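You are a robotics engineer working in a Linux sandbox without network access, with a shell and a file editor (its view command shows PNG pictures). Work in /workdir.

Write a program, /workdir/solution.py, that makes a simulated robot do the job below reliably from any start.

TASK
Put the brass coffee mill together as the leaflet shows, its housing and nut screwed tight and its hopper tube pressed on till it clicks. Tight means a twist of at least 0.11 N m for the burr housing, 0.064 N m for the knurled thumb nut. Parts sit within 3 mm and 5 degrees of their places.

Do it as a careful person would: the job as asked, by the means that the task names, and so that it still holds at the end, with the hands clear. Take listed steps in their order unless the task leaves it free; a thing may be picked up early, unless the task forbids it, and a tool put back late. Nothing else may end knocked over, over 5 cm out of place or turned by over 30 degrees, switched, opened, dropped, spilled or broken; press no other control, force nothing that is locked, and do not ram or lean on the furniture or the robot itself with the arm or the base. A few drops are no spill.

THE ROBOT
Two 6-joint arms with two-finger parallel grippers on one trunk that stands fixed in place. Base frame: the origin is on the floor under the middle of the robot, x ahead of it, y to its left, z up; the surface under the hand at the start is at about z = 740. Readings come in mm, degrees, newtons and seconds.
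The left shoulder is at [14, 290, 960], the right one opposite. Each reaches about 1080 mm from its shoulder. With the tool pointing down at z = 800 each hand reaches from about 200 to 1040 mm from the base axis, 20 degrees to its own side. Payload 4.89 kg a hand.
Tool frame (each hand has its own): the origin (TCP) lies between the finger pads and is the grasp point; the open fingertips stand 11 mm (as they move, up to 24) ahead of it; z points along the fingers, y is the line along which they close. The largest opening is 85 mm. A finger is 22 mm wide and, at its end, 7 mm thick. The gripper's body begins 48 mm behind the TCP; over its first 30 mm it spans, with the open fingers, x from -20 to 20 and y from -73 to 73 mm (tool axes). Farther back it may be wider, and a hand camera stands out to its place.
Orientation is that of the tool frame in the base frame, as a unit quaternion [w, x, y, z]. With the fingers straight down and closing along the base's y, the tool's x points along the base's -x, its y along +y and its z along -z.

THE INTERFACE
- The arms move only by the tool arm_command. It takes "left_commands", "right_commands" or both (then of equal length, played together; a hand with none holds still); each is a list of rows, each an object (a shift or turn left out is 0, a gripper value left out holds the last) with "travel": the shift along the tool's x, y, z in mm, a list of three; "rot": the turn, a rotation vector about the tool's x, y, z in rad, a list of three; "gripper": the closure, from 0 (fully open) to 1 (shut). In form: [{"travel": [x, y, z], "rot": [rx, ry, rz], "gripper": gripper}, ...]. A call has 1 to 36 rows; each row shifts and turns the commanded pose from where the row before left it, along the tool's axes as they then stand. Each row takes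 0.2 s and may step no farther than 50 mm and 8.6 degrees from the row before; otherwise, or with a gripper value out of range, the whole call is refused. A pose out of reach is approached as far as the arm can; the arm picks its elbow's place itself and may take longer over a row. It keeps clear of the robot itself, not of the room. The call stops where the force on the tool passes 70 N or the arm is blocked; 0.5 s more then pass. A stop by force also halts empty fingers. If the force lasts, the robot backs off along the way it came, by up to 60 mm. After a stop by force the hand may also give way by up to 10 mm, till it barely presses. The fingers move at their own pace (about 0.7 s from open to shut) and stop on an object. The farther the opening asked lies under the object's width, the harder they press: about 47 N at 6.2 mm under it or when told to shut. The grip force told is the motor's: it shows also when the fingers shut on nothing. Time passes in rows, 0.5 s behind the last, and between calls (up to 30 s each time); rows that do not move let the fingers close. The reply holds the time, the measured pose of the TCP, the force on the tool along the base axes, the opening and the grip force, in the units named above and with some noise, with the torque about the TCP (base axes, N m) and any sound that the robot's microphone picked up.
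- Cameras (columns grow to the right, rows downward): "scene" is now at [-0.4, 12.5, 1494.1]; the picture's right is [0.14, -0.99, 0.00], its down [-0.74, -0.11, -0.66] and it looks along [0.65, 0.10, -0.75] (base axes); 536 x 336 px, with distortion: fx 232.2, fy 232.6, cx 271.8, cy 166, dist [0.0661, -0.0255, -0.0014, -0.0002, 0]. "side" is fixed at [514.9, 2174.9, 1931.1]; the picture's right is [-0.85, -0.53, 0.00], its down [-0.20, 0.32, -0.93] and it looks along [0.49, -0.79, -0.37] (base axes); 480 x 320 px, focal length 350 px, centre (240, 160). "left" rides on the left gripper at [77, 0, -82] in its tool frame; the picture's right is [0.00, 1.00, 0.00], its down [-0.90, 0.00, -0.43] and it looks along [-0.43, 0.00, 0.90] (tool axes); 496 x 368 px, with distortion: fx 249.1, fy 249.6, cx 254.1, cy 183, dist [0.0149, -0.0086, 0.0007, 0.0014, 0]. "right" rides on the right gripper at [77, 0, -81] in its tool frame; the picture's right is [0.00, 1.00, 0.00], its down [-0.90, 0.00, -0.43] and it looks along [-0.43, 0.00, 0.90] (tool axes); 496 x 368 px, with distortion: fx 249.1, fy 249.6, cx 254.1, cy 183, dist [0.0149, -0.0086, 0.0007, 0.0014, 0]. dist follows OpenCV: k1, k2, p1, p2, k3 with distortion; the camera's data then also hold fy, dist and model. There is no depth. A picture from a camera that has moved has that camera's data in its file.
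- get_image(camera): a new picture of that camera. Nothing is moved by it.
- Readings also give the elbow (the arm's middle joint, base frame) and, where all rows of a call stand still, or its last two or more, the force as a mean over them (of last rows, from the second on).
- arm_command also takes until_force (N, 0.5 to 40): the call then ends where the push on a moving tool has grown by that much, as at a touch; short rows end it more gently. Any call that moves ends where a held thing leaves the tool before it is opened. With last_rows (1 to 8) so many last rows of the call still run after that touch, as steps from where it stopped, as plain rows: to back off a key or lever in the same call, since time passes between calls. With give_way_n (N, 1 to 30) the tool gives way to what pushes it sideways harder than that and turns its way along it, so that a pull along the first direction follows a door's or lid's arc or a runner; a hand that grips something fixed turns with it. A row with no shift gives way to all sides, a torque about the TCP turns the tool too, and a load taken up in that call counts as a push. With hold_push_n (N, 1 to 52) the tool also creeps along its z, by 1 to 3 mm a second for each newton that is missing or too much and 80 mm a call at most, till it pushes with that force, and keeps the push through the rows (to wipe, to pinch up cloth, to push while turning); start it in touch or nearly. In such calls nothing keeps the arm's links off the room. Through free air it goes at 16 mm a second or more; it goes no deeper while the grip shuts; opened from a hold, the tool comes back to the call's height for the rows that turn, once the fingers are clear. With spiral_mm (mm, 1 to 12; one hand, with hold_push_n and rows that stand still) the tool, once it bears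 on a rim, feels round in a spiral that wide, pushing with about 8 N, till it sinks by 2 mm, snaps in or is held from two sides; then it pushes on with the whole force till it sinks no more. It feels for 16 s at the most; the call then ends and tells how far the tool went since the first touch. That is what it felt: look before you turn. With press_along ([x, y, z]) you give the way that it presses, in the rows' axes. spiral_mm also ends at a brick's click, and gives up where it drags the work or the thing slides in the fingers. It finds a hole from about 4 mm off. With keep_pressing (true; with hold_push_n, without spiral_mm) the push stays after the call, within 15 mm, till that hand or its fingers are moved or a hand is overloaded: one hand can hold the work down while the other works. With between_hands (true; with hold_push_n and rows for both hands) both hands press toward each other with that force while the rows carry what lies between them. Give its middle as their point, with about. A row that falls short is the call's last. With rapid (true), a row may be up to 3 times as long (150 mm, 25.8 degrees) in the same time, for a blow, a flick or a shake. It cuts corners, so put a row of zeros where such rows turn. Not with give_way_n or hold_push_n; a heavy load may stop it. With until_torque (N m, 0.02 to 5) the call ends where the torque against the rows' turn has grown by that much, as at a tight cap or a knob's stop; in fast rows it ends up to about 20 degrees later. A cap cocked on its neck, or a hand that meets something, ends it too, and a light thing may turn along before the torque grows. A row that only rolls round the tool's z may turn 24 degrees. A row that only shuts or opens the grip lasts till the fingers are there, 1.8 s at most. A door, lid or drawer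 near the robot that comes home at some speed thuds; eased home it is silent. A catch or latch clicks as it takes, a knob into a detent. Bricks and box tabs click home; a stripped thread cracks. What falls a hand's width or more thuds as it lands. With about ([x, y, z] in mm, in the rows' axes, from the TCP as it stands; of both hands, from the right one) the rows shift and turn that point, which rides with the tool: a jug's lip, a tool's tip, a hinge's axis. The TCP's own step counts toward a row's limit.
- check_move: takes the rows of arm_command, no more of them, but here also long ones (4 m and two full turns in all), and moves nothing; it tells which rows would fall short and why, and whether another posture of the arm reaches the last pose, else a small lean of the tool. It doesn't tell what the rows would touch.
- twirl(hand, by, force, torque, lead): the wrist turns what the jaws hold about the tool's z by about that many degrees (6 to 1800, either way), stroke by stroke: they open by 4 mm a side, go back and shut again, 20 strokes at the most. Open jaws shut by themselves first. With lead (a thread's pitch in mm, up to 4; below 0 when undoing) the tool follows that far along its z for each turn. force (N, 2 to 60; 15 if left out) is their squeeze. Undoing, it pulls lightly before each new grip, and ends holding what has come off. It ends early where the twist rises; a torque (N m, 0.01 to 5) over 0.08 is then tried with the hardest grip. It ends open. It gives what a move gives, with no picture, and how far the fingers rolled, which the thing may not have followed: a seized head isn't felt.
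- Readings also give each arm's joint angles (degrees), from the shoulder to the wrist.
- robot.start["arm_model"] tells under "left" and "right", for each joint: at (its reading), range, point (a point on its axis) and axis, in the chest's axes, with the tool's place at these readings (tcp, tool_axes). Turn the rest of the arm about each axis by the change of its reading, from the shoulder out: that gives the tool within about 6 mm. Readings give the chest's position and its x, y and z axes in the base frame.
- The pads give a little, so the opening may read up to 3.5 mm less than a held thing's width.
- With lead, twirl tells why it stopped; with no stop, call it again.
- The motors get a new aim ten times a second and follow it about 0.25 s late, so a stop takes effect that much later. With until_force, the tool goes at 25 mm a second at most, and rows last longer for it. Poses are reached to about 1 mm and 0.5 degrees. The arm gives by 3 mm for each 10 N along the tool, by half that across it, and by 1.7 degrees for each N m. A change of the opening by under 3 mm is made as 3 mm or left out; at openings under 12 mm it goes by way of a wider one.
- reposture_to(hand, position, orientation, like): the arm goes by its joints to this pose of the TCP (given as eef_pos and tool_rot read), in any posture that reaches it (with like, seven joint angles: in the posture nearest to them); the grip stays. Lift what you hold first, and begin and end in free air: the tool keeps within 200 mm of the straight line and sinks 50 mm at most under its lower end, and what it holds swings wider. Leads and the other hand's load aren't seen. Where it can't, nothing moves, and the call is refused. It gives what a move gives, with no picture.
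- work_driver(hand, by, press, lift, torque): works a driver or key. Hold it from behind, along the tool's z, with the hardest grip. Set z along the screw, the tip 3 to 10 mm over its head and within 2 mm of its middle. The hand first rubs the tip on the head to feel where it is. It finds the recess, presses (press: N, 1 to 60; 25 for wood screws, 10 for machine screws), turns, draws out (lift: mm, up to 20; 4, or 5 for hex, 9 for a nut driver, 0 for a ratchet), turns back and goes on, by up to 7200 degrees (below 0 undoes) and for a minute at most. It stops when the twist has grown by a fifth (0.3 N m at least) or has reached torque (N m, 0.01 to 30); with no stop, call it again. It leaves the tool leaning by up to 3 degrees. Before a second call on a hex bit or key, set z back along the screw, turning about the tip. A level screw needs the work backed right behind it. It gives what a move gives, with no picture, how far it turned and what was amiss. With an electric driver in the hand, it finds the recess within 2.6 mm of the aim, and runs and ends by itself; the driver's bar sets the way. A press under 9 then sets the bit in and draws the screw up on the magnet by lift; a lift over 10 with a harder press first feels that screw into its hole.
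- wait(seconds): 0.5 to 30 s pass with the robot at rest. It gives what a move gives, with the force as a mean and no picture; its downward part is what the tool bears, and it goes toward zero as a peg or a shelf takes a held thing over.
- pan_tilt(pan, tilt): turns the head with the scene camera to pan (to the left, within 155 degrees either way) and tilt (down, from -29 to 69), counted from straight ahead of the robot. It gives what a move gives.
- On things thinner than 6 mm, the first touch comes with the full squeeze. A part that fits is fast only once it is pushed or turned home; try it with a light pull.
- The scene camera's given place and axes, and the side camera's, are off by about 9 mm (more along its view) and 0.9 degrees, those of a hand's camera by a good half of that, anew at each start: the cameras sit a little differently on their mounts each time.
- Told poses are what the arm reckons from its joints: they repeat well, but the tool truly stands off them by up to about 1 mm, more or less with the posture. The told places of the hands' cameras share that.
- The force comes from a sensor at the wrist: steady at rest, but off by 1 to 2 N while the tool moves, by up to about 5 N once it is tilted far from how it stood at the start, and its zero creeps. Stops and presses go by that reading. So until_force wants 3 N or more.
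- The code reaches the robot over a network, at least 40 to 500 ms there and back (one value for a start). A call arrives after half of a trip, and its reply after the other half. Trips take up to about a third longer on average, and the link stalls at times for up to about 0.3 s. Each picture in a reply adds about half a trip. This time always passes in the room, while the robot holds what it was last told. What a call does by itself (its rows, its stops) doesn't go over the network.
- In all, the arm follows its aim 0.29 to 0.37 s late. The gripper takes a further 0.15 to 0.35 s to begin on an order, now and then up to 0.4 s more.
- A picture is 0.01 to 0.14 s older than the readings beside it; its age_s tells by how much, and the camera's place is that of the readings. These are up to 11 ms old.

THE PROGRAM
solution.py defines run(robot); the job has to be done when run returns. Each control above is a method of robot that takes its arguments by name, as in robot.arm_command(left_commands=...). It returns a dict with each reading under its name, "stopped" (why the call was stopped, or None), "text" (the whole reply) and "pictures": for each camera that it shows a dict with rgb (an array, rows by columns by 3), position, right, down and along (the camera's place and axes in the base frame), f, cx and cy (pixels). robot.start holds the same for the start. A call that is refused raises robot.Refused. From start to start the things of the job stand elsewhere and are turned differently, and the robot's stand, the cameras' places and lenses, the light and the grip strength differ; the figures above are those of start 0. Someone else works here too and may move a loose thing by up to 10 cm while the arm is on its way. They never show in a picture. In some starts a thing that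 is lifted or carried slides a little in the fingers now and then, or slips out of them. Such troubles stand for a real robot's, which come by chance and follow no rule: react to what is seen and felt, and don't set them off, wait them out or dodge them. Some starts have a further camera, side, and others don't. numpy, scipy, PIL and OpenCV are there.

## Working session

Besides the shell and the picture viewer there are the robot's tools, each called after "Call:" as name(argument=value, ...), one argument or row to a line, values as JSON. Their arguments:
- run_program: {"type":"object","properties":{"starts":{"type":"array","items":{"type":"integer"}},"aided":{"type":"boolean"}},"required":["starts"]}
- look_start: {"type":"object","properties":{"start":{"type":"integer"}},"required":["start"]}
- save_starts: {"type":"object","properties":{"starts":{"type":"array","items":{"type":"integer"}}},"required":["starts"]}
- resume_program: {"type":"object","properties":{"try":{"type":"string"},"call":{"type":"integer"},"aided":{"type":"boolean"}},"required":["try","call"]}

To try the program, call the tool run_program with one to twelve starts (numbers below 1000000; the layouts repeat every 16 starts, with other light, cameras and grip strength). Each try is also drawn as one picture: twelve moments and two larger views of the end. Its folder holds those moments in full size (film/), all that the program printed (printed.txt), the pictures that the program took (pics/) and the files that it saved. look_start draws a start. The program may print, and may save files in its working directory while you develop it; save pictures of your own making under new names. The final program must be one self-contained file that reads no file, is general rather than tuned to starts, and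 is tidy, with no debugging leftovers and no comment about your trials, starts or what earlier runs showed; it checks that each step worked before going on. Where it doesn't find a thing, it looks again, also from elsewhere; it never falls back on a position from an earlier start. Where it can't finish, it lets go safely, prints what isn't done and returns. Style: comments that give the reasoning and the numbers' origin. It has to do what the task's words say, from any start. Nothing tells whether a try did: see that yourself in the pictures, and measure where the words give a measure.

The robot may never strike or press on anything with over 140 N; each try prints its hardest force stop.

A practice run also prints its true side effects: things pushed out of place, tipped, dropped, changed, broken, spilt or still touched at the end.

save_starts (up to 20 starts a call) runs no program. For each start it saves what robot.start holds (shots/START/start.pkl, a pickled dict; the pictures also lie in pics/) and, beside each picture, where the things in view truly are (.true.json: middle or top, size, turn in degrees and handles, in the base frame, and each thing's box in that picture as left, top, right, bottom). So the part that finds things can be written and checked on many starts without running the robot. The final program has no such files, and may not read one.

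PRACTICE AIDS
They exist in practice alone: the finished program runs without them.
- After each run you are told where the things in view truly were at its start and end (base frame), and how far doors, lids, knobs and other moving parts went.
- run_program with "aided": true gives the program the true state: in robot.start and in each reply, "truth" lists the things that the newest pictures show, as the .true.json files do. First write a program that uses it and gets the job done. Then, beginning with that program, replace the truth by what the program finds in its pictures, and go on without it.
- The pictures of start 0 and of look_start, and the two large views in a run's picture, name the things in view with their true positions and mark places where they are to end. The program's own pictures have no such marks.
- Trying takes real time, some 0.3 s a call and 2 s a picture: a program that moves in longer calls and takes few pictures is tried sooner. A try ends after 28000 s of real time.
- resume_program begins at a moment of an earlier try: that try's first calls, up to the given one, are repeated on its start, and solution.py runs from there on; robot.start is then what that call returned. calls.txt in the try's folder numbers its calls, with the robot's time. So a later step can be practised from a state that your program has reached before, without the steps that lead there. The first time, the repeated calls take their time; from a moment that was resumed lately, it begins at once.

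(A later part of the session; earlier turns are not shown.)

```bash
cd /workdir && cat src/p3_vision.py
```

```text
# ------------------------------------------------------------------------------ edge fitting

# How far a fit may shift (mm) and turn (degrees) a part that rests on the table.
ON_TABLE = (3, 3, 0.5, 0, 0, 5)
SEEN = 0.36    # a fit's support is 0.5 to 0.9 on the part itself, 0.1 on bare table, 0.3 amid other parts
FAINT = 0.27   # the fluted spindle, and parts on their sides, get as little as 0.3


def sample(image, pixels):
    """The image's values at an array of (column, row) pairs."""
    flat = pixels.reshape(len(pixels), -1, 2).astype(np.float32)
    values = cv2.remap(image, flat, None, cv2.INTER_LINEAR)
    return values.reshape(pixels.shape[:-1] + image.shape[2:])


class View:
    """A picture of a hand camera, with all that is needed to measure in it."""

    def __init__(self, picture, mount, tool, opening):
        self.rgb = np.asarray(picture["rgb"], np.float32)
        axes = np.array([picture["right"], picture["down"], picture["along"]]).T
        self.told = pose(picture["position"], Rotation.from_matrix(axes).as_matrix())
        self.mount, self.tool = mount, tool
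        self.fingers = (finger_shape(opening), tool)
        self.focal = np.array([picture["f"], picture.get("fy", picture["f"])])
        self.centre = np.array([picture["cx"], picture["cy"]])
        self.distortion = np.array(picture.get("dist", np.zeros(5)), float)

    @property
    def pose(self):
        return self.told @ self.mount

    def project(self, points):
        local = placed(inv(self.pose), points)
        ideal = local[..., :2] / np.maximum(local[..., 2:], 0.1 * norm(local, axis=-1, keepdims=True))
        x, y = np.moveaxis(ideal, -1, 0)
        k1, k2, p1, p2, k3 = self.distortion
        r2 = x * x + y * y
        gain = 1 + r2 * (k1 + r2 * (k2 + r2 * k3))
        bent = np.stack([x * gain + 2 * p1 * x * y + p2 * (r2 + 2 * x * x),
                         y * gain + p1 * (r2 + 2 * y * y) + 2 * p2 * x * y], -1)
        # Beyond the picture's corners the distortion formula would fold back into the picture.
        return np.where(r2[..., None] < 2.2, bent, ideal) * self.focal + self.centre

    def on_level(self, pixel, height):
        """The point at that height which is seen at the pixel."""
        ideal = cv2.undistortPoints(((pixel - self.centre) / self.focal).reshape(1, 1, 2), np.eye(3), self.distortion)
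        ray = self.pose[:3, :3] @ np.append(ideal, 1)
        return self.pose[:3, 3] + ray * (height - self.pose[2, 3]) / min(ray[2], -1e-3)

    def shows(self, pixels, margin=2):
        return ((pixels >= margin) & (pixels <= np.array(self.rgb.shape[1::-1]) - 1 - margin)).all(-1)

    @cached_property
    def colours(self):
        return colour_masks(self)

    @cached_property
    def slopes(self):
        """Products of the colour gradients (xx, xy, yy), in units of the picture's own grain."""
        smooth = cv2.GaussianBlur(self.rgb, (0, 0), 0.7)
        dx, dy = cv2.Scharr(smooth, -1, 1, 0), cv2.Scharr(smooth, -1, 0, 1)
        products = np.dstack([(dx * dx).sum(2), (dx * dy).sum(2), (dy * dy).sum(2)])
        return products / max(np.median(products[..., 0] + products[..., 2]), 48.0 ** 2)

    def slope(self, pixels, normals):
        """How steeply the colour changes across each normal; pixels has a row of places per normal."""
        nx, ny = normals[:, :1], normals[:, 1:]
        xx, xy, yy = np.moveaxis(sample(self.slopes, pixels), -1, 0)
        return np.sqrt(np.maximum(xx * nx * nx + 2 * xy * nx * ny + yy * ny * ny, 0))

    def edge_at(self, pixels, normals):
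        """From 0 to 1: how clearly an edge with these normals runs through the pixels."""
        clear = self.slope(pixels, normals) - 1.5 * self.slope(pixels, normals[:, ::-1] * [1, -1])
        return np.maximum(clear, 0) / (np.maximum(clear, 0) + 3)


class Contour:
    """The edges of a shape at a pose, as far as they can be seen in a view."""

    def __init__(self, view, shape, frame, others=(), bare=False):
        self.view = view
        eye = view.pose[:3, 3]
        self.edges = np.vstack([solid.edges(placed(inv(frame), eye)) for solid in shape])
        # An edge that is seen nearly end on keeps fewer of its points, as it has fewer pixels.
        lengths = norm(np.cross(self.edges[:, 3:], unit(self.edges[:, :3] - placed(inv(frame), eye))), axis=1)
        self.edges = self.edges[np.diff(np.cumsum(lengths) // 1, prepend=0) > 0]
        points = placed(frame, self.edges[:, :3])
        steps = np.r_[0.7, np.arange(1.5, 40, 1.5), np.arange(40, 160, 3.0)]
        sight = points[:, None] + unit(eye - points)[:, None] * steps[:, None]
        seen = view.shows(view.project(points), 5)
        for solids, where in [] if bare else [(shape, frame), view.fingers, *others]:
            for solid in solids:
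                seen[seen] = ~solid.contains(placed(inv(where), sight[seen])).any(1)
        self.edges = self.edges[seen & (seen.sum() >= 8)]    # fewer points than that tell nothing
        self.put(frame)

    def __len__(self):
        return len(self.edges)

    def put(self, frame):
        """Sets pixels and normals, and pull: pixels along the normal per mm of each base axis."""
        self.points = placed(frame, self.edges[:, :3])
        self.pixels = self.view.project(self.points)
        per_mm = np.stack([self.view.project(self.points + axis) - self.pixels for axis in (X, Y, Z)], -1)
        along = np.einsum("nij,nj->ni", per_mm, self.edges[:, 3:] @ frame[:3, :3].T)
        self.normals = unit(along[:, ::-1] * [1, -1])
        self.pull = np.einsum("ni,nij->nj", self.normals, per_mm)
        self.per_mm = per_mm

    def support(self, shifts=np.zeros((1, 3))):
        """For each shift of the shape, the share of its edges that the picture bears out."""
        if not len(self):
            return np.zeros(len(shifts))
        pixels = self.pixels[:, None] + np.einsum("nij,sj->nsi", self.per_mm, shifts)
        return self.view.edge_at(pixels, self.normals).mean(0)

    def gaps(self, reach):
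        """Pixels along each normal to the picture's nearest strong edge, and a weight for each."""
        steps = np.arange(-reach - 1, reach + 1.1, 0.5)
        places = self.pixels[:, None] + self.normals[:, None] * steps[:, None]
        slope = self.view.slope(places, self.normals)
        before, peak, after = slope[:, :-4], slope[:, 2:-2], slope[:, 4:]
        merit = peak * np.exp(-(steps[2:-2] / reach) ** 2) * ((peak >= slope[:, 1:-3]) & (peak >= slope[:, 3:-1]))
        best = np.arange(len(places)), merit.argmax(1)
        bend = np.maximum(2 * peak[best] - before[best] - after[best], 1e-3)
        gaps = steps[2:-2][best[1]] + np.clip((after[best] - before[best]) / (2 * bend), -0.5, 0.5)
        clear = self.view.edge_at(places[:, 2:-2][best][:, None], self.normals)[:, 0]
        return gaps, clear ** 2 * (merit[best] > 0) / (1 + (3 * gaps / reach) ** 2) ** 2

    def closeness(self):
        """Like support, but sharp enough to tell poses apart that differ by a pixel."""
        return self.gaps(3)[1].mean() if len(self) else 0

    def motion(self, centre):
        """Pixels along the normals per mm of shift and per degree of turn about a centre."""
        return np.c_[self.pull, np.radians(np.cross(self.points - centre, self.pull))]


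def stepped(frame, step):
    return shifted(turned(frame, step[3:], frame[:3, 3]), step[:3])


def refine(contours, frame, play, reaches=(3, 3, 2, 2, 1.5, 1.5)):
    """Moves a pose till its contours lie on the pictures' edges. The rows of play are the shifts
    and turns (mm, degrees) by which the pose may well be wrong; it is held in all other ways."""
    play = np.atleast_2d(np.diag(play) if np.ndim(play) == 1 else play)
    contours = list(filter(len, contours))
    used = np.zeros(len(play))
    for reach in reaches:
        normal, right = np.eye(len(play)), -used
        for contour in contours:
            contour.put(frame)
            gaps, weights = contour.gaps(reach)
            motion = contour.motion(frame[:3, 3]) @ play.T
            normal = normal + motion.T @ (motion * weights[:, None])
            right = right + motion.T @ (gaps * weights)
        step = np.linalg.solve(normal, right)
        used += step
        frame = stepped(frame, step @ play)
    for contour in contours:
        contour.put(frame)
    return frame


def grid(one, other, reach, step):
    """Shifts along two axes, out to a reach."""
    span = np.arange(-round(reach / step), round(reach / step) + 1) * step
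    pairs = np.array([(a, b) for a in span for b in span if np.hypot(a, b) <= reach + 1e-6])
    return pairs @ [one, other]


def fit(view, shape, guess, reach, play, others=(), axes=(X, Y)):
    """The pose within reach of a guess that the picture bears out best, and its contour."""
    pixel = norm(guess[:3, 3] - view.pose[:3, 3]) / view.focal[0]
    shifts = grid(*axes, reach, max(pixel, reach / 20))
    guess = shifted(guess, shifts[Contour(view, shape, guess, others).support(shifts).argmax()])
    contour = Contour(view, shape, guess, others)
    return refine([contour], guess, play), contour


def locate(view, shape, guesses, *arguments, **options):
    """The best fit from any of several guesses, and its support."""
    fits = [fit(view, shape, guess, *arguments, **options) for guess in guesses]
    frame, contour = max(fits, key=lambda pair: pair[1].closeness())
    return frame, contour.support()[0]


def calibrate(views, parts):
    """Corrects the mounting of the camera that took these views, with open jaws. The fingertips
    fix where it sits; parts (name: pose) that it saw from several places fix where it points."""
    mount = views[0].mount
    bodies = [(None, [Contour(view, PAD_EDGES, view.tool, bare=True) for view in views])]
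    for name, frame in parts.items():
        bodies.append((frame, [Contour(view, SHAPES[name], frame) for view in views]))
    play = np.r_[[5.0] * 3, [0.5 if parts else 0.05] * 3, np.tile([10, 10, 0.5, 0, 0, 5], len(parts))]
    used = np.zeros(len(play))
    for reach in (3, 3, 3, 2, 2, 2, 1.5, 1.5):
        normal, right = np.eye(len(play)), -used
        for index, (frame, contours) in enumerate(bodies):
            for contour in filter(len, contours):
                contour.put(frame if index else contour.view.tool)
                gaps, weights = contour.gaps(reach)
                camera = contour.view.pose
                motion = np.zeros((len(gaps), len(play)))
                if index:
                    motion[:, 6 * index:6 * index + 6] = contour.motion(frame[:3, 3])
                else:
                    weights /= len(views)    # the fingers show the same thing in every view
                motion[:, :6] = -contour.motion(camera[:3, 3]) @ np.kron(np.eye(2), camera[:3, :3])
                motion *= play
                normal = normal + motion.T @ (motion * weights[:, None])
                right = right + motion.T @ (gaps * weights)
        step = np.linalg.solve(normal, right)
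        used += step
        steps = (step * play).reshape(-1, 6)
        mount[:] = mount @ pose(steps[0, :3], turn(steps[0, 3:]))
        bodies[1:] = [(stepped(frame, step), contours) for (frame, contours), step in zip(bodies[1:], steps[1:])]


def calibrate_roughly(views):
    """A first correction of the mounting, which may be off by 20 mm, from the fingertips alone."""
    mount, shifts, trials = views[0].mount, grid(X, Y, 13, 0.6), []
    for depth in np.arange(-27, 27.1, 1.5):
        mount[:] = pose(depth * Z)
        support = sum(Contour(view, PAD_EDGES, view.tool, bare=True).support(shifts @ view.pose[:3, :3].T)
                      for view in views)
        trials.append((support.max(), depth * Z - shifts[support.argmax()]))
    mount[:] = pose(max(trials, key=first)[1])
    calibrate(views, {})


# ------------------------------------------------------------------- finding parts by colour

def colour_masks(view):
    """Where the picture shows table, brass, wood, steel and dark things. Hues are taken relative
    to the table's, the greenest large surface, so the light and the camera's cast drop out."""
    smooth = cv2.GaussianBlur(view.rgb, (0, 0), 0.9) + 8
    light = smooth[..., 1]
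    red, yellow = np.log(smooth[..., 0] / light), np.log(light / smooth[..., 2])
    lit = light > 0.5 * np.percentile(light, 70)
    table = lit & (red <= np.percentile(red[lit], 15))
    for _ in range(3):
        red, yellow = red - np.median(red[table]), yellow - np.median(yellow[table])
        table = lit & (abs(red) < 0.07) & (abs(yellow) < 0.12)
    near = cv2.GaussianBlur(np.dstack([light * table, table]), (0, 0), 20)
    shade = light * (near[..., 1] + 1e-4) / (near[..., 0] + 1e-4 * np.median(light[table]))
    brass = ((yellow > 0.35) & (yellow > 0.9 * red)) | ((shade > 1.25) & (yellow > 0.06))
    wood = (red > 0.36) & ~brass
    steel = (yellow < -0.09) & (red - yellow > 0.2) & (shade > 0.4) & ~wood
    return {"table": table, "brass": brass, "wood": wood, "steel": steel, "dark": (shade < 0.55) & ~brass}


def silhouette(view, shape, frame, window=np.s_[0:, 0:]):
    """Where a shape covers the picture, or a window of it."""
    mask = np.zeros(view.rgb[window].shape[:2], np.uint8)
    for hull in (hull for solid in shape for hull in solid.hulls):
        pixels = view.project(placed(frame, hull)) - [window[1].start, window[0].start]
        cv2.fillConvexPoly(mask, cv2.convexHull(np.round(8 * pixels).astype(np.int32)), 1, shift=3)
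    return mask > 0


def knob_tint(view, frame):
    """How much redder a crank is where its wooden knob belongs than at its hub."""
    ends = np.array([circle(5, 7, 12), circle(5, 18, 12) + KNOB_REACH * X])
    red, _, blue = sample(view.rgb, view.project(placed(frame, ends))).mean(1).T + 4
    return red[1] / blue[1] - red[0] / blue[0]


class Blob:
    """A patch of foreign colour, with its holes filled."""

    def __init__(self, view, border, ground):
        self.view = view
        column, row, width, height = cv2.boundingRect(border)
        margin = max(width, height)
        self.corner = np.maximum([column - margin, row - margin], 0)
        self.window = np.s_[self.corner[1]:row + height + margin, self.corner[0]:column + width + margin]
        mask = cv2.fillPoly(np.zeros(view.rgb[self.window].shape[:2], np.uint8), [border - self.corner], 1)
        around = cv2.dilate(mask, np.ones((13, 13), np.uint8)) > cv2.dilate(mask, np.ones((7, 7), np.uint8))
        self.mask = mask > 0
        self.middle = np.argwhere(self.mask).mean(0)[::-1] + self.corner
        self.share = {stuff: found[self.window][self.mask].mean() for stuff, found in view.colours.items()}
        self.grounded = ground[self.window][around].mean() > 0.35

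    def outline(self, name, frame):
        return silhouette(self.view, SHAPES[name], frame, self.window)

    def match(self, name, rotation, lift):
        """How well the part, turned like that and so far over the table, covers the blob (0 to 1), and where."""
        frame = shifted(resting(name, rotation, (0, 0)), lift * Z)
        middle = placed(frame, MIDDLE[name])
        target = self.view.on_level(self.middle, middle[2])
        frame = shifted(frame, target - middle)
        drawn = np.argwhere(self.outline(name, frame))
        if len(drawn):
            frame = shifted(frame, target - self.view.on_level(drawn.mean(0)[::-1] + self.corner, middle[2]))
        drawn = self.outline(name, frame)
        cover = (drawn & self.mask).sum() / (drawn | self.mask).sum()
        # Lid and housing have nearly one outline, but the housing shows steel and table inside.
        if name in ("lid", "housing") and (self.share["brass"] > 0.88) != (name == "lid"):
            cover -= 0.25
        if name == "crank" and knob_tint(self.view, frame) < 0:
            cover -= 0.25
        return cover, frame


def blobs_in(view, known):
    """The blobs on the table that neither the picture's border nor a finger cuts off. The known
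    things (name: pose) are blanked out, since what is sought may have rolled up against one."""
    fingers = silhouette(view, *view.fingers)
    blanks = {name: cv2.dilate(np.uint8(silhouette(view, SHAPES[name], frame)), None) for name, frame in known.items()}
    block = blanks.pop("block", np.uint8(0)) > 0    # of this only the wood is blanked, as a part may lie on it
    masks = {**view.colours, "wood": view.colours["wood"] & ~block}
    # What is thinner than 5 pixels is a seam of the table, unless it is bright steel: a shaft or an arm.
    for stuffs, least in (("brass", "wood"), 5), (("steel", "dark", "wood"), 5), (("steel", "wood"), 2), (("steel",), 2):
        mask = np.any([masks[stuff] for stuff in stuffs], 0).astype(np.uint8)
        mask = cv2.morphologyEx(mask, cv2.MORPH_CLOSE, np.ones((3, 3), np.uint8))
        for name in blanks:
            mask &= ~(blanks[name] * (STUFF[name] in stuffs))
        mask = cv2.morphologyEx(mask, cv2.MORPH_OPEN, cv2.getStructuringElement(cv2.MORPH_ELLIPSE, (least, least)))
        for border in cv2.findContours(mask, cv2.RETR_EXTERNAL, cv2.CHAIN_APPROX_SIMPLE)[0]:
            columns, rows = border[:, 0].T
            if 40 < cv2.contourArea(border) < 20000 and view.shows(border).all() and not fingers[rows, columns].any():
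                blob = Blob(view, border, masks["table"] | block)
                if blob.grounded:
                    yield blob


def resting(name, rotation, place):
    """The pose of a part that lies on the table, turned like that, with its middle over a place."""
    middle = rotation @ MIDDLE[name]
    return pose([place[0] - middle[0], place[1] - middle[1], TABLE - (CORNERS[name] @ rotation[2]).min()], rotation)


def resting_turns(name, fallen):
    """The sides on which a part may lie: as it was laid out, or any if it has fallen. For each
    side, the rotations that differ in outline."""
    yaws = [turn(yaw * Z) for yaw in range(0, 360, 15)]
    if name == "block":
        return [yaws[:6]]
    if name == "crank":
        return [yaws @ turn(roll * X) for roll in ((0, -90, 90) if fallen else (0,))]
    lying = yaws @ turn({"cup": 100, "spindle": 95}.get(name, 90) * Y)    # a wide foot tips the axis down
    if name == "spindle":
        return [lying]
    if fallen and name in SEAT:
        return [[np.eye(3)], [turn(180 * X)], lying]
    return [[np.eye(3)]] + [lying] * (name == "tube")


def variants(name, frame, fallen):
    """Poses that a blob's outline can hardly tell apart: a little turned, or end for end."""
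    yaws = [-5, 0, 5] if lies(frame) or name in ("crank", "block") else [0]
    if fallen and lies(frame) and name in REVERSIBLE:
        yaws += [175, 180, 185]
    return [turned(frame, yaw * Z, placed(frame, MIDDLE[name])) for yaw in yaws]


def engraving(view, frame):
    """How much more of the engraved band shows on a tube's upper half, where it belongs, than on
    its lower half (-1 to 1)."""
    facing = heading(placed(inv(frame), view.pose[:3, 3]))
    flank = np.array([25.5 * direction(facing + angle) for angle in range(-45, 46, 3)])
    roughness = []
    for start in (43, 16):    # the band spans 45 to 57 mm of the tube's 75
        points = flank[:, None] + np.outer(np.arange(start, start + 16.1, 1), Z)
        light = np.log(sample(view.rgb, view.project(placed(frame, points))).sum(2) + 20)
        roughness.append(abs(2 * light[:, 2:-2] - light[:, 4:] - light[:, :-4]).mean())
    return (roughness[0] - roughness[1]) / (sum(roughness) + 1e-6)


def judge(views, name, guesses, known):
    """The best of some guessed poses, and its support in the three nearest views that show it."""
    shape, others = SHAPES[name], [(SHAPES[other], frame) for other, frame in known.items()]
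    clear = [view for view in views if view.shows(view.project(placed(guesses[0], CORNERS[name]))).all()
             and not (silhouette(view, shape, guesses[0]) & silhouette(view, *view.fingers)).any()]
    clear.sort(key=lambda view: norm(view.pose[:3, 3] - guesses[0][:3, 3]))
    if not clear:
        return guesses[0], -np.inf
    fits = max(([fit(view, shape, guess, 10, ON_TABLE, others) for view in clear[:3]] for guess in guesses),
               key=lambda fits: sum(contour.closeness() for _, contour in fits))
    frame = fits[0][0]
    if name == "tube" and sum(engraving(contour.view, where) for where, contour in fits) < -0.3:
        frame = turned(frame, 180 * frame[:3, 0], placed(frame, MIDDLE[name]))
    return frame, np.mean([contour.support() for _, contour in fits])


def detect(views, names, known, fallen=False, near=None, least=SEEN):
    """Rough poses of the named parts on the table, among the known ones (name: pose), and if
    so asked only near a point. Each blob suggests poses, and the edges judge them."""
    blobs = [blob for view in views for blob in blobs_in(view, known)]
    sides = [(name, rotations) for name in names for rotations in resting_turns(name, fallen)]
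    claims = []
    for (name, rotations), lift in product(sides, [0, HEIGHT["block"]] if "block" in known else [0]):
        matches = [max((blob.match(name, rotation, lift) for rotation in rotations), key=first)
                   for blob in blobs if blob.share[STUFF[name]] > 0.2]
        places = []
        for cover, frame in sorted(matches, key=first, reverse=True):
            place = placed(frame, MIDDLE[name])
            wanted = near is None or norm((place - near)[:2]) < 60
            borne = not lift or abs(placed(inv(known["block"]), place)[:2]).max() < 38
            if wanted and borne and cover > 0.45 and all(norm(place - other) > 15 for other in places):
                places.append(place)
                frame, support = judge(views, name, variants(name, frame, fallen), known)
                claims += [(cover + support, name, frame)] * bool(support > least)
    found = {}
    for merit, name, frame in sorted(claims, key=first, reverse=True):
        gaps = [norm(placed(frame, MIDDLE[name]) - placed(where, MIDDLE[other])) for other, where in found.items()]
        if merit > least + 0.54 and name not in found and min(gaps, default=np.inf) > 30:
            found[name] = frame
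            if name == "block":    # the upright spindle makes no blob of its own
                frame, support = judge(views, "spindle", [shifted(frame, 5 * Z)], {**known, **found})
                if support > 0.25:    # the wood's grain alone gives about 0.1
                    found["spindle"] = frame
    return found


def map_table(views, known):
    """Points along the top of whatever may stand behind the visible table (the leaflet there is
    265 mm high), and places on it that are 60 mm from its border and from things that are not known."""
    cells = np.stack(np.meshgrid(np.arange(300, 1300, 10.0), np.arange(-900, 901, 10.0), TABLE, indexing="ij"), -1)[:, :, 0]
    votes = 0
    for view in views:
        drawn = np.any([silhouette(view, SHAPES[name], frame) for name, frame in known.items()], axis=0)
        vote = ((view.colours["table"] | drawn) - 0.4) * ~silhouette(view, *view.fingers)
        votes += sample(cv2.blur(vote, (9, 9)), view.project(cells))
    bare = cv2.medianBlur(np.uint8(votes > 0), 5)
    table = cv2.morphologyEx(bare, cv2.MORPH_CLOSE, np.ones((11, 11), np.uint8))
    border = cv2.dilate(table, np.ones((3, 3), np.uint8)) > table
    behind = np.cumsum(table, 0) > 15
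    return cells[border & behind] + 265 * Z, cells[cv2.distanceTransform(bare, cv2.DIST_L2, 5) > 6]
```

```bash
cd /workdir && cat src/p2_shapes.py; cat dev/scen.py; cat dev/harness.py; cat dev/tro.sh
```

```text
# ------------------------------------------------------------------------------------ shapes

EDGE_SPACING = 1.5


def circle(radius, height, count):
    angles = np.linspace(0, 2 * np.pi, count, endpoint=False)
    return np.c_[radius * np.cos(angles), radius * np.sin(angles), np.full(count, height)]


def straight_edge(start, end):
    """Points along a straight edge, its corners left out, each with the edge's direction."""
    count = max(2, int(norm(end - start) / EDGE_SPACING))
    points = start + np.outer((np.arange(count) + 1) / (count + 1), end - start)
    return np.c_[points, np.tile(unit(end - start), (count, 1))]


class Turned:
    """A solid of revolution. Its outline lists (radius, height), up the outside and down the inside."""
    CELL = 0.2

    def __init__(self, outline, offset=0.0):
        self.outline, self.offset = np.array(outline, float), offset * X
        self.sides = list(zip(self.outline, np.roll(self.outline, -1, 0)))
        self.hulls = [np.vstack([circle(*low, 20), circle(*high, 20)]) + self.offset
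                      for low, high in self.sides if high[1] > low[1]]
        ways = unit(np.roll(self.outline, -1, 0) - self.outline)
        sharp = (ways * np.roll(ways, 1, 0)).sum(1) < np.cos(np.radians(25))
        rims = np.vstack([circle(r, z, max(20, int(2 * np.pi * r / EDGE_SPACING)))
                          for r, z in self.outline[sharp] if r > 0])
        self.rims = np.c_[rims + self.offset, unit(np.cross(Z, rims))]
        cells = np.round(self.outline / self.CELL).astype(np.int32)
        self.section = cv2.fillPoly(np.zeros(cells.max(0)[::-1] + 3, np.uint8), [cells], 1)
        self.section = cv2.erode(self.section, np.ones((3, 3), np.uint8)) > 0

    def edges(self, eye):
        """The rims, and the lines along which the flanks turn away from the eye."""
        eye, edges = eye - self.offset, [self.rims]
        for (r0, z0), (r1, z1) in self.sides:
            if z1 - z0 < 2:
                continue
            cosine = (r0 + (eye[2] - z0) * (r1 - r0) / (z1 - z0)) / (norm(eye[:2]) + 1e-9)
            for sign in (-1, 1) if abs(cosine) < 1 else ():
                out = direction(heading(eye) + sign * np.degrees(np.arccos(cosine)))
                edges.append(straight_edge(self.offset + r0 * out + z0 * Z, self.offset + r1 * out + z1 * Z))
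        return np.vstack(edges)

    def contains(self, points):
        column = np.round(norm((points - self.offset)[..., :2], axis=-1) / self.CELL).astype(int)
        row = np.round(points[..., 2] / self.CELL).astype(int)
        rows, columns = self.section.shape
        return (row > 0) & self.section[np.clip(row, 0, rows - 1), np.minimum(column, columns - 1)]


class Wire:
    """Bare straight edges, given as pairs of ends."""
    hulls = ()

    def __init__(self, *pairs):
        self.rims = np.vstack([straight_edge(*np.array(pair, float)) for pair in pairs])

    def edges(self, eye):
        return self.rims

    def contains(self, points):
        return np.zeros(points.shape[:-1], bool)


class Box(Wire):
    def __init__(self, x, y, z):
        corners = np.array([(a, b, c) for a in x for b in y for c in z], float)
        super().__init__(*[(a, b) for i, a in enumerate(corners) for b in corners[:i] if (a != b).sum() == 1])
        self.hulls, self.low, self.high = [corners], corners.min(0), corners.max(0)

    def contains(self, points):
        return ((points > self.low + 0.1) & (points < self.high - 0.1)).all(-1)


def sleeve(inner, outer, low, high):
    return Turned([(inner, low), (outer, low), (outer, high), (inner, high)])


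def fingertip(opening):
    """How far the fingertips stand ahead of the TCP; the linkage draws them back as they open."""
    return np.interp(opening, [0, 17, 38, 51, 68, 85], [24.2, 24.5, 23.3, 21.3, 17.1, 11.0])


def finger_shape(opening):
    """Pads, their backs and the links behind them: what the fingers hide from the camera."""
    tip, side = fingertip(opening), opening / 2
    boxes = [(11, 0, 7, 38, 0), (8, 7, 14, 42, 4), (14, 1, 22, 75, 39), (19, 22, 60, 75, 52)]
    return [Box((-half, half), (sign * (side + inner), sign * (side + outer)), (tip - back, tip - front))
            for half, inner, outer, back, front in boxes for sign in (-1, 1)]


# The edges of the wide open pads that the camera sees against the table (tool frame).
PAD_EDGES = [Wire(*[np.array(pair) * [1, sign, 1] for sign in (-1, 1) for pair in (
    [(10.3, 43, 8.5), (10.3, 48.5, 8.5)], [(-11, 42.6, -25), (-11, 42.6, 4)],
    [(-6, 42.6, 10.8), (6, 42.6, 10.8)], [(11, 49, 0), (11, 49, 6)])])]

# The parts' sizes were measured by triangulation in close pictures.
KNOB_REACH = 68.5
SQUARE_HOLE = [(3.3 * a, 3.3 * b, 14) for a, b in ((1, 1), (-1, 1), (-1, -1), (1, -1), (1, 1))]
SHAPES = {
    "cup": [Turned([(0, 0), (33, 0), (33, 3), (25.4, 6.9), (25.5, 45), (22.6, 45), (22.6, 2), (0, 2)])],
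    "housing": [Turned([(17, 0), (22.3, 0), (22.3, 8), (25.2, 8), (25.5, 25), (22.5, 25), (22.5, 33),
                        (20.4, 33), (20.4, 19), (17, 19)]),
                Turned([(3.3, 3), (6.5, 3), (6.5, 15), (4.3, 15)])],
    "spindle": [Turned([(0, 0), (3, 1), (3, 14), (14.2, 14), (7.5, 36), (4.4, 36), (4.4, 112), (0, 112)]),
                Box((-3.1, 3.1), (-3.1, 3.1), (112, 123)),
                Turned([(0, 123), (2.9, 123), (2.9, 135), (2.1, 136), (0, 136)])],
    "ring": [Turned([(15.5, 0), (20, 0), (19.9, 24), (10.8, 24)])],
    "tube": [sleeve(22.9, 25.5, 0, 75), sleeve(4.8, 9.3, 59.5, 65.5)],
    "lid": [Turned([(19, 0), (22, 0), (22, 6), (25.5, 6), (25.5, 14), (16, 18.5), (4.7, 21), (4.7, 15), (19, 10)])],
    "crank": [Box((-8, 8), (-8, 8), (0, 14)), Wire(*zip(SQUARE_HOLE, SQUARE_HOLE[1:])),
              Box((8, 76), (-6, 6), (0, 3)),
              Turned([(0, 3), (7, 3), (9.5, 12), (9.5, 27), (6, 32), (0, 32)], KNOB_REACH)],
    "nut": [Turned([(4, 0), (9.7, 0), (9.7, 13), (3, 13), (3, 4)])],
    "block": [Box((-35, 35), (-35, 35), (0, 19))],
}
# The height of each part's underside in the finished mill, in the leaflet's order.
SEAT = {"cup": 0, "housing": 36, "spindle": 39, "ring": 55, "tube": 61, "lid": 130, "crank": 151, "nut": 165}
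BODY = ("cup", "housing", "ring", "tube", "lid")
REVERSIBLE = ("housing", "ring", "tube", "lid", "nut")    # these look much the same end for end


def joined(names):
    """The shape of parts put together. The flush seams on its flank do not show, so they are no edges."""
    solids = [Turned(solid.outline + [0, SEAT[name]]) for name in names for solid in SHAPES[name]]
    brim = max(z for solid in solids for r, z in solid.outline if r > 25)
    for solid in solids:
        radii, heights = norm(solid.rims[:, :2], axis=1), solid.rims[:, 2]
        solid.rims = solid.rims[(radii < 25) | (heights < 10) | (heights >= brim)]
    return solids


def cloud(shape):
    """Points some 8 mm apart all over a shape, for judging clearances."""
    hulls = [hull for solid in shape for hull in solid.hulls]
    points = np.vstack([np.linspace(hull, np.roll(hull, by, 0), 12).reshape(-1, 3)
                        for hull in hulls for by in (1, 2, len(hull) // 2)])
    return points[np.unique(points // 8, axis=0, return_index=True)[1]]


SHAPES.update({"mill up to the " + last: joined(BODY[:BODY.index(last) + 1]) for last in BODY[1:]})
CLOUD = {name: cloud(shape) for name, shape in SHAPES.items()}
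CORNERS = {name: np.vstack([hull for solid in shape for hull in solid.hulls]) for name, shape in SHAPES.items()}
MIDDLE = {name: (corners.min(0) + corners.max(0)) / 2 for name, corners in CORNERS.items()}
HEIGHT = {name: corners[:, 2].max() for name, corners in CORNERS.items()}
STUFF = {**dict.fromkeys(SHAPES, "brass"), "spindle": "steel", "ring": "steel", "crank": "steel", "block": "wood"}



def bottom(name, frame):
    return placed(frame, CORNERS[name])[:, 2].min()


def top(name, frame):
    return placed(frame, CORNERS[name])[:, 2].max()

# ======== dev scenarios: drop parts at awkward places and recover them
def _drop(job, name, rng, mode):
    arm = next((a for a in job.arms if a.load), None) or job.fetch(name)
    for k in range(300):
        if mode == 'block': c = job.parts['block'][:3, 3] + rng.uniform(28, 48) * direction(rng.uniform(0, 360)); h = 38
        elif mode == 'hole': c = job.parts['block'][:3, 3] + 12 * direction(rng.uniform(0, 360)); h = 32
        elif mode == 'part':
            o = rng.choice([n for n in job.parts if n not in ('block', 'spindle')]); F = job.parts[o]
            c = placed(F, MIDDLE[o]) + rng.uniform(10, 35) * direction(rng.uniform(0, 360)); h = top(o, F) - TABLE + 18
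        else: S = job.free_spots(name); c = S[norm(S - HANDY - 30 * X, axis=1).argmin()]; h = 150
        T = shifted(resting(name, turn(rng.uniform(-60, 60) * (1 + k / 50) * Z) @ levelled(arm.held), c), h * Z) @ inv(arm.load.frame)
        if job.merit(arm, [T], arm.load.width + 22, arm.load): break
    job.travel(arm, T); w = arm.load.width; arm.load = None; arm.jaws(w + 22); arm.move(rest=8); _log('## chaos', name, mode)
def _regain(job, name, state):
    if not state: state.append(1); raise Missing(name, 'is not in the fingers')
    state.append(1)
    if sum(state) > 5 or name not in job.parts and not any(a.load for a in job.arms): raise KeyError
    job.unload(next((a for a in job.arms if a.load), None) or job.fetch(name))
def _run(robot):
    global print
    job = Assembly(robot); job.persist(job.explore); rng = np.random.default_rng(int(_S['t'] * 1000)); out = []; p = print
    print = lambda *a: _log('##', f"t={_S['t']:.0f}", *a)
    for name, mode in [('spindle', 'hole'), ('crank', 'block'), (rng.choice(['ring', 'lid', 'housing']), 'block'), (rng.choice(['ring', 'lid', 'housing']), 'part'),
                       ('crank', 'high'), (rng.choice(['nut', 'lid', 'ring']), 'high'), ('tube', 'high')]:
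        name = str(name)
        if name not in job.parts: continue
        try: job.persist(_drop, job, name, rng, mode)
        except Trouble as e: out.append(f'{name}:setup'); job.leave(); continue
        t = _S['t']
        try: job.persist(_regain, job, name, []); r = 'ok'
        except (Trouble, KeyError): r = 'FAIL'; job.leave()
        out.append(f"{name}/{mode} {r} {_S['t'] - t:.0f}"); _log('## result', out[-1])
    print = p; print('; '.join(out))


# ======== dev harness (never in the final program)
import pickle as _pk, time as _tm, traceback as _tb, sys as _sys
np.set_printoptions(precision=2, suppress=True, linewidth=200)
_S = {'n': 0, 'calls': 0, 't': 0, 'truth': {}, 'log': None}
_NM = {'mill cup':'cup','burr housing':'housing','burr spindle':'spindle','ring burr':'ring','hopper tube':'tube','domed lid':'lid','mill crank':'crank','knurled thumb nut':'nut','spindle block':'block'}
def _log(*a):
    _S['log'].write(' '.join(map(str, a)) + '\n'); _S['log'].flush()
_print = print
def print(*a):
    _log('##', f"t={_S['t']:.0f}", *a)
    if not str(a[0]).startswith('Done'): _print(f"t={_S['t']:.0f}", *a)
def _P(T): return f"{T[:3,3]} tilt {turn_of(leaning(T[:3,2]))[:2]} hd {heading(T[:3,0]):.1f}"
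def _who():
    f = _sys._getframe(2); out = []
    while f and len(out) < 3:
        if f.f_code.co_name not in ('move', 'rise', 'w', '<listcomp>', 'persist'): out.append(f.f_code.co_name)
        f = f.f_back
    return '<'.join(out[:2])
_call = Arm.call
def _c(self, control, **a):
    rows = a.get(self.name + '_commands', []); drop = False
    if CHAOS and self.load and _who().startswith('travel') and len(rows) > 5 and self.load.name in CHAOS:
        rng = _S.setdefault('rng', np.random.default_rng(int(self.readings['t'] * 1000))); done = _S.setdefault('dropped', set())
        if self.load.name not in done and rng.random() < CHAOS[self.load.name]:
            done.add(self.load.name); k = int(rng.integers(0, len(rows) - 4)); del rows[k + 5:]; drop = True
            rows[k]['gripper'] = max(0, 1 - (self.load.width + 22) / 85.2); _log('## chaos', self.load.name)
    _call(self, control, **a)
    if drop: self.stopped = 'left the (chaos)'; self.aim = self.pose
    pass; r = self.readings; _S['t'] = r['t']; _S['calls'] += 1
    rows = a.get(self.name + '_commands', [])
    T = self.pose
    _log(f"c{_S['calls']} t={r['t']:.1f} {self.name[0]} {_who()} n={len(rows)} p={T[:3,3]} daim={(self.aim-T)[:3,3].round(1)} yaw={yaw_of(T):.1f} q7={self.roll:.0f} w={self.opening} g={r[self.name+'_gripper_force']} F={self.force} Tz={r[self.name+'_torque'][2]}",
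         ('STOP ' + str(self.stopped)[:70]) if self.stopped else '', ('HEARD ' + str(r.get('heard'))) if r.get('heard') else '')
Arm.call = _c
def _look(self):
    r = self.robot.get_image(camera=self.name); p = dict(r['pictures'][self.name]); _S['n'] += 1; _S['calls'] += 1
    v = View(p, self.mount, self.pose, self.opening)
    p['rgb'] = cv2.imencode('.png', np.asarray(p['rgb']))[1]
    who = _who(); job = _S['job']
    _pk.dump({'pic': p, 'arm': self.name, 'tool': self.pose, 'opening': self.opening, 'truth': r.get('truth'), 'mount': self.mount.copy(),
              'parts': dict(job.parts), 'load': self.load and tuple(self.load), 'mill': job.mill}, open(f"v{_S['n']:03d}_{who.split('<')[0]}.pkl", 'wb'))
    tr = [f"{_NM[t['name']]} {t['centre'][:2]} z{t['foot_top_z'][0]:.0f} y{t['yaw']:.0f} t{t['tilt']}" for t in r.get('truth') or []
          if t['name'] in _NM and norm(np.array(t['centre'][:2]) - self.pose[:2, 3]) < 100]
    _log(f"v{_S['n']:03d} {who}", '; '.join(tr).replace('.0', ''), f"sq={np.angle(job.square, deg=True) / 4:.0f}")
    for t in r.get('truth') or []:
        if self.load and _NM.get(t['name']) == self.load.name:
            _log('   inhand', self.load.name, np.array(t['centre']) - placed(self.held, MIDDLE[self.load.name]), 'tilt', t['tilt'])
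    return v
Arm.look = _look
_locate = locate
def locate(view, shape, guesses, *a, **k):
    T, s = _locate(view, shape, guesses, *a, **k)
    who = _who()
    if 'detect' not in who:
        name = next((n for n in SHAPES if SHAPES[n] is shape), '?')
        _log(f"   fit {who} {name} s={s:.2f} {_P(T)} moved {(T - guesses[0])[:3,3]}")
    return T, s
_centre = Arm.centre
def w(self, point, place):
    _centre(self, point, place); _log('   miss', (place - placed(self.pose, point))[:2], 'lean', turn_of(leaning(self.held[:3,2]))[:2])
Arm.centre = w
_sits = Assembly.sits; _support = Contour.support
def w(self, *a):
    r = _support(self, *a)
    if 'sits' in _who().split('<')[0] and r.max() > _S['sup'].max(): _S['sup'] = r
    return r
Contour.support = w
def w(self, name, h):
    _S['sup'] = np.zeros(1); r = _sits(self, name, h); s = _S['sup']; _log('   sits', name, r, f'lift {SEAT[name] - h - 3 + s.argmax() / 2} s={s.max():.2f} min {s.min():.2f}'); return r
Assembly.sits = w
_detect = detect
def detect(*a, **k):
    F = _detect(*a, **k)
    for n, T in F.items(): _log('   detect', n, _P(T))
    return F
_init = Assembly.__init__
def _i(self, robot): _init(self, robot); _S['job'] = self
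Assembly.__init__ = _i
_steps = Assembly.steps
Assembly.steps = lambda self: _steps(self)[:STEPS]
_run = run
def run(robot):
    _S['log'] = open('log.txt', 'w'); t0 = _tm.process_time()
    try: _run(robot)
    except Exception: print(_tb.format_exc()[-900:])
    for t in robot.get_image(camera='scene').get('truth') or []:
        if t['name'] in _NM: _log('final', _NM[t['name']], t['centre'], t['yaw'], t['tilt'])
    for a in _S['job'].arms: _log('mount', a.name, a.mount[:3, 3], turn_of(a.mount))
    print(f"end cpu {_tm.process_time()-t0:.0f} calls {_S['calls']}")
for d in /workdir/runs/$1; do echo -n "${d##*start}: "; grep -hE "^##|^c.*jaws<dislodge" $d/log.txt | sed -E 's/^c.*jaws<dislodge.* w=([0-9]*).*/DISL\1/; s/## (t=[0-9]* )?//; s/Trying again: (the )?//; s/^[a-z]* is not in the fingers./F/; s/^[a-z]* is not where it was./W/; s/^[a-z]* is nowhere to be seen./N/; s/^[a-z]* has not been found yet./y/; s/^[a-z]* stands on its head./H/; s/result [a-z\/]* /=/; s/chaos /| /' | tr '\n' ' '; echo; done
```

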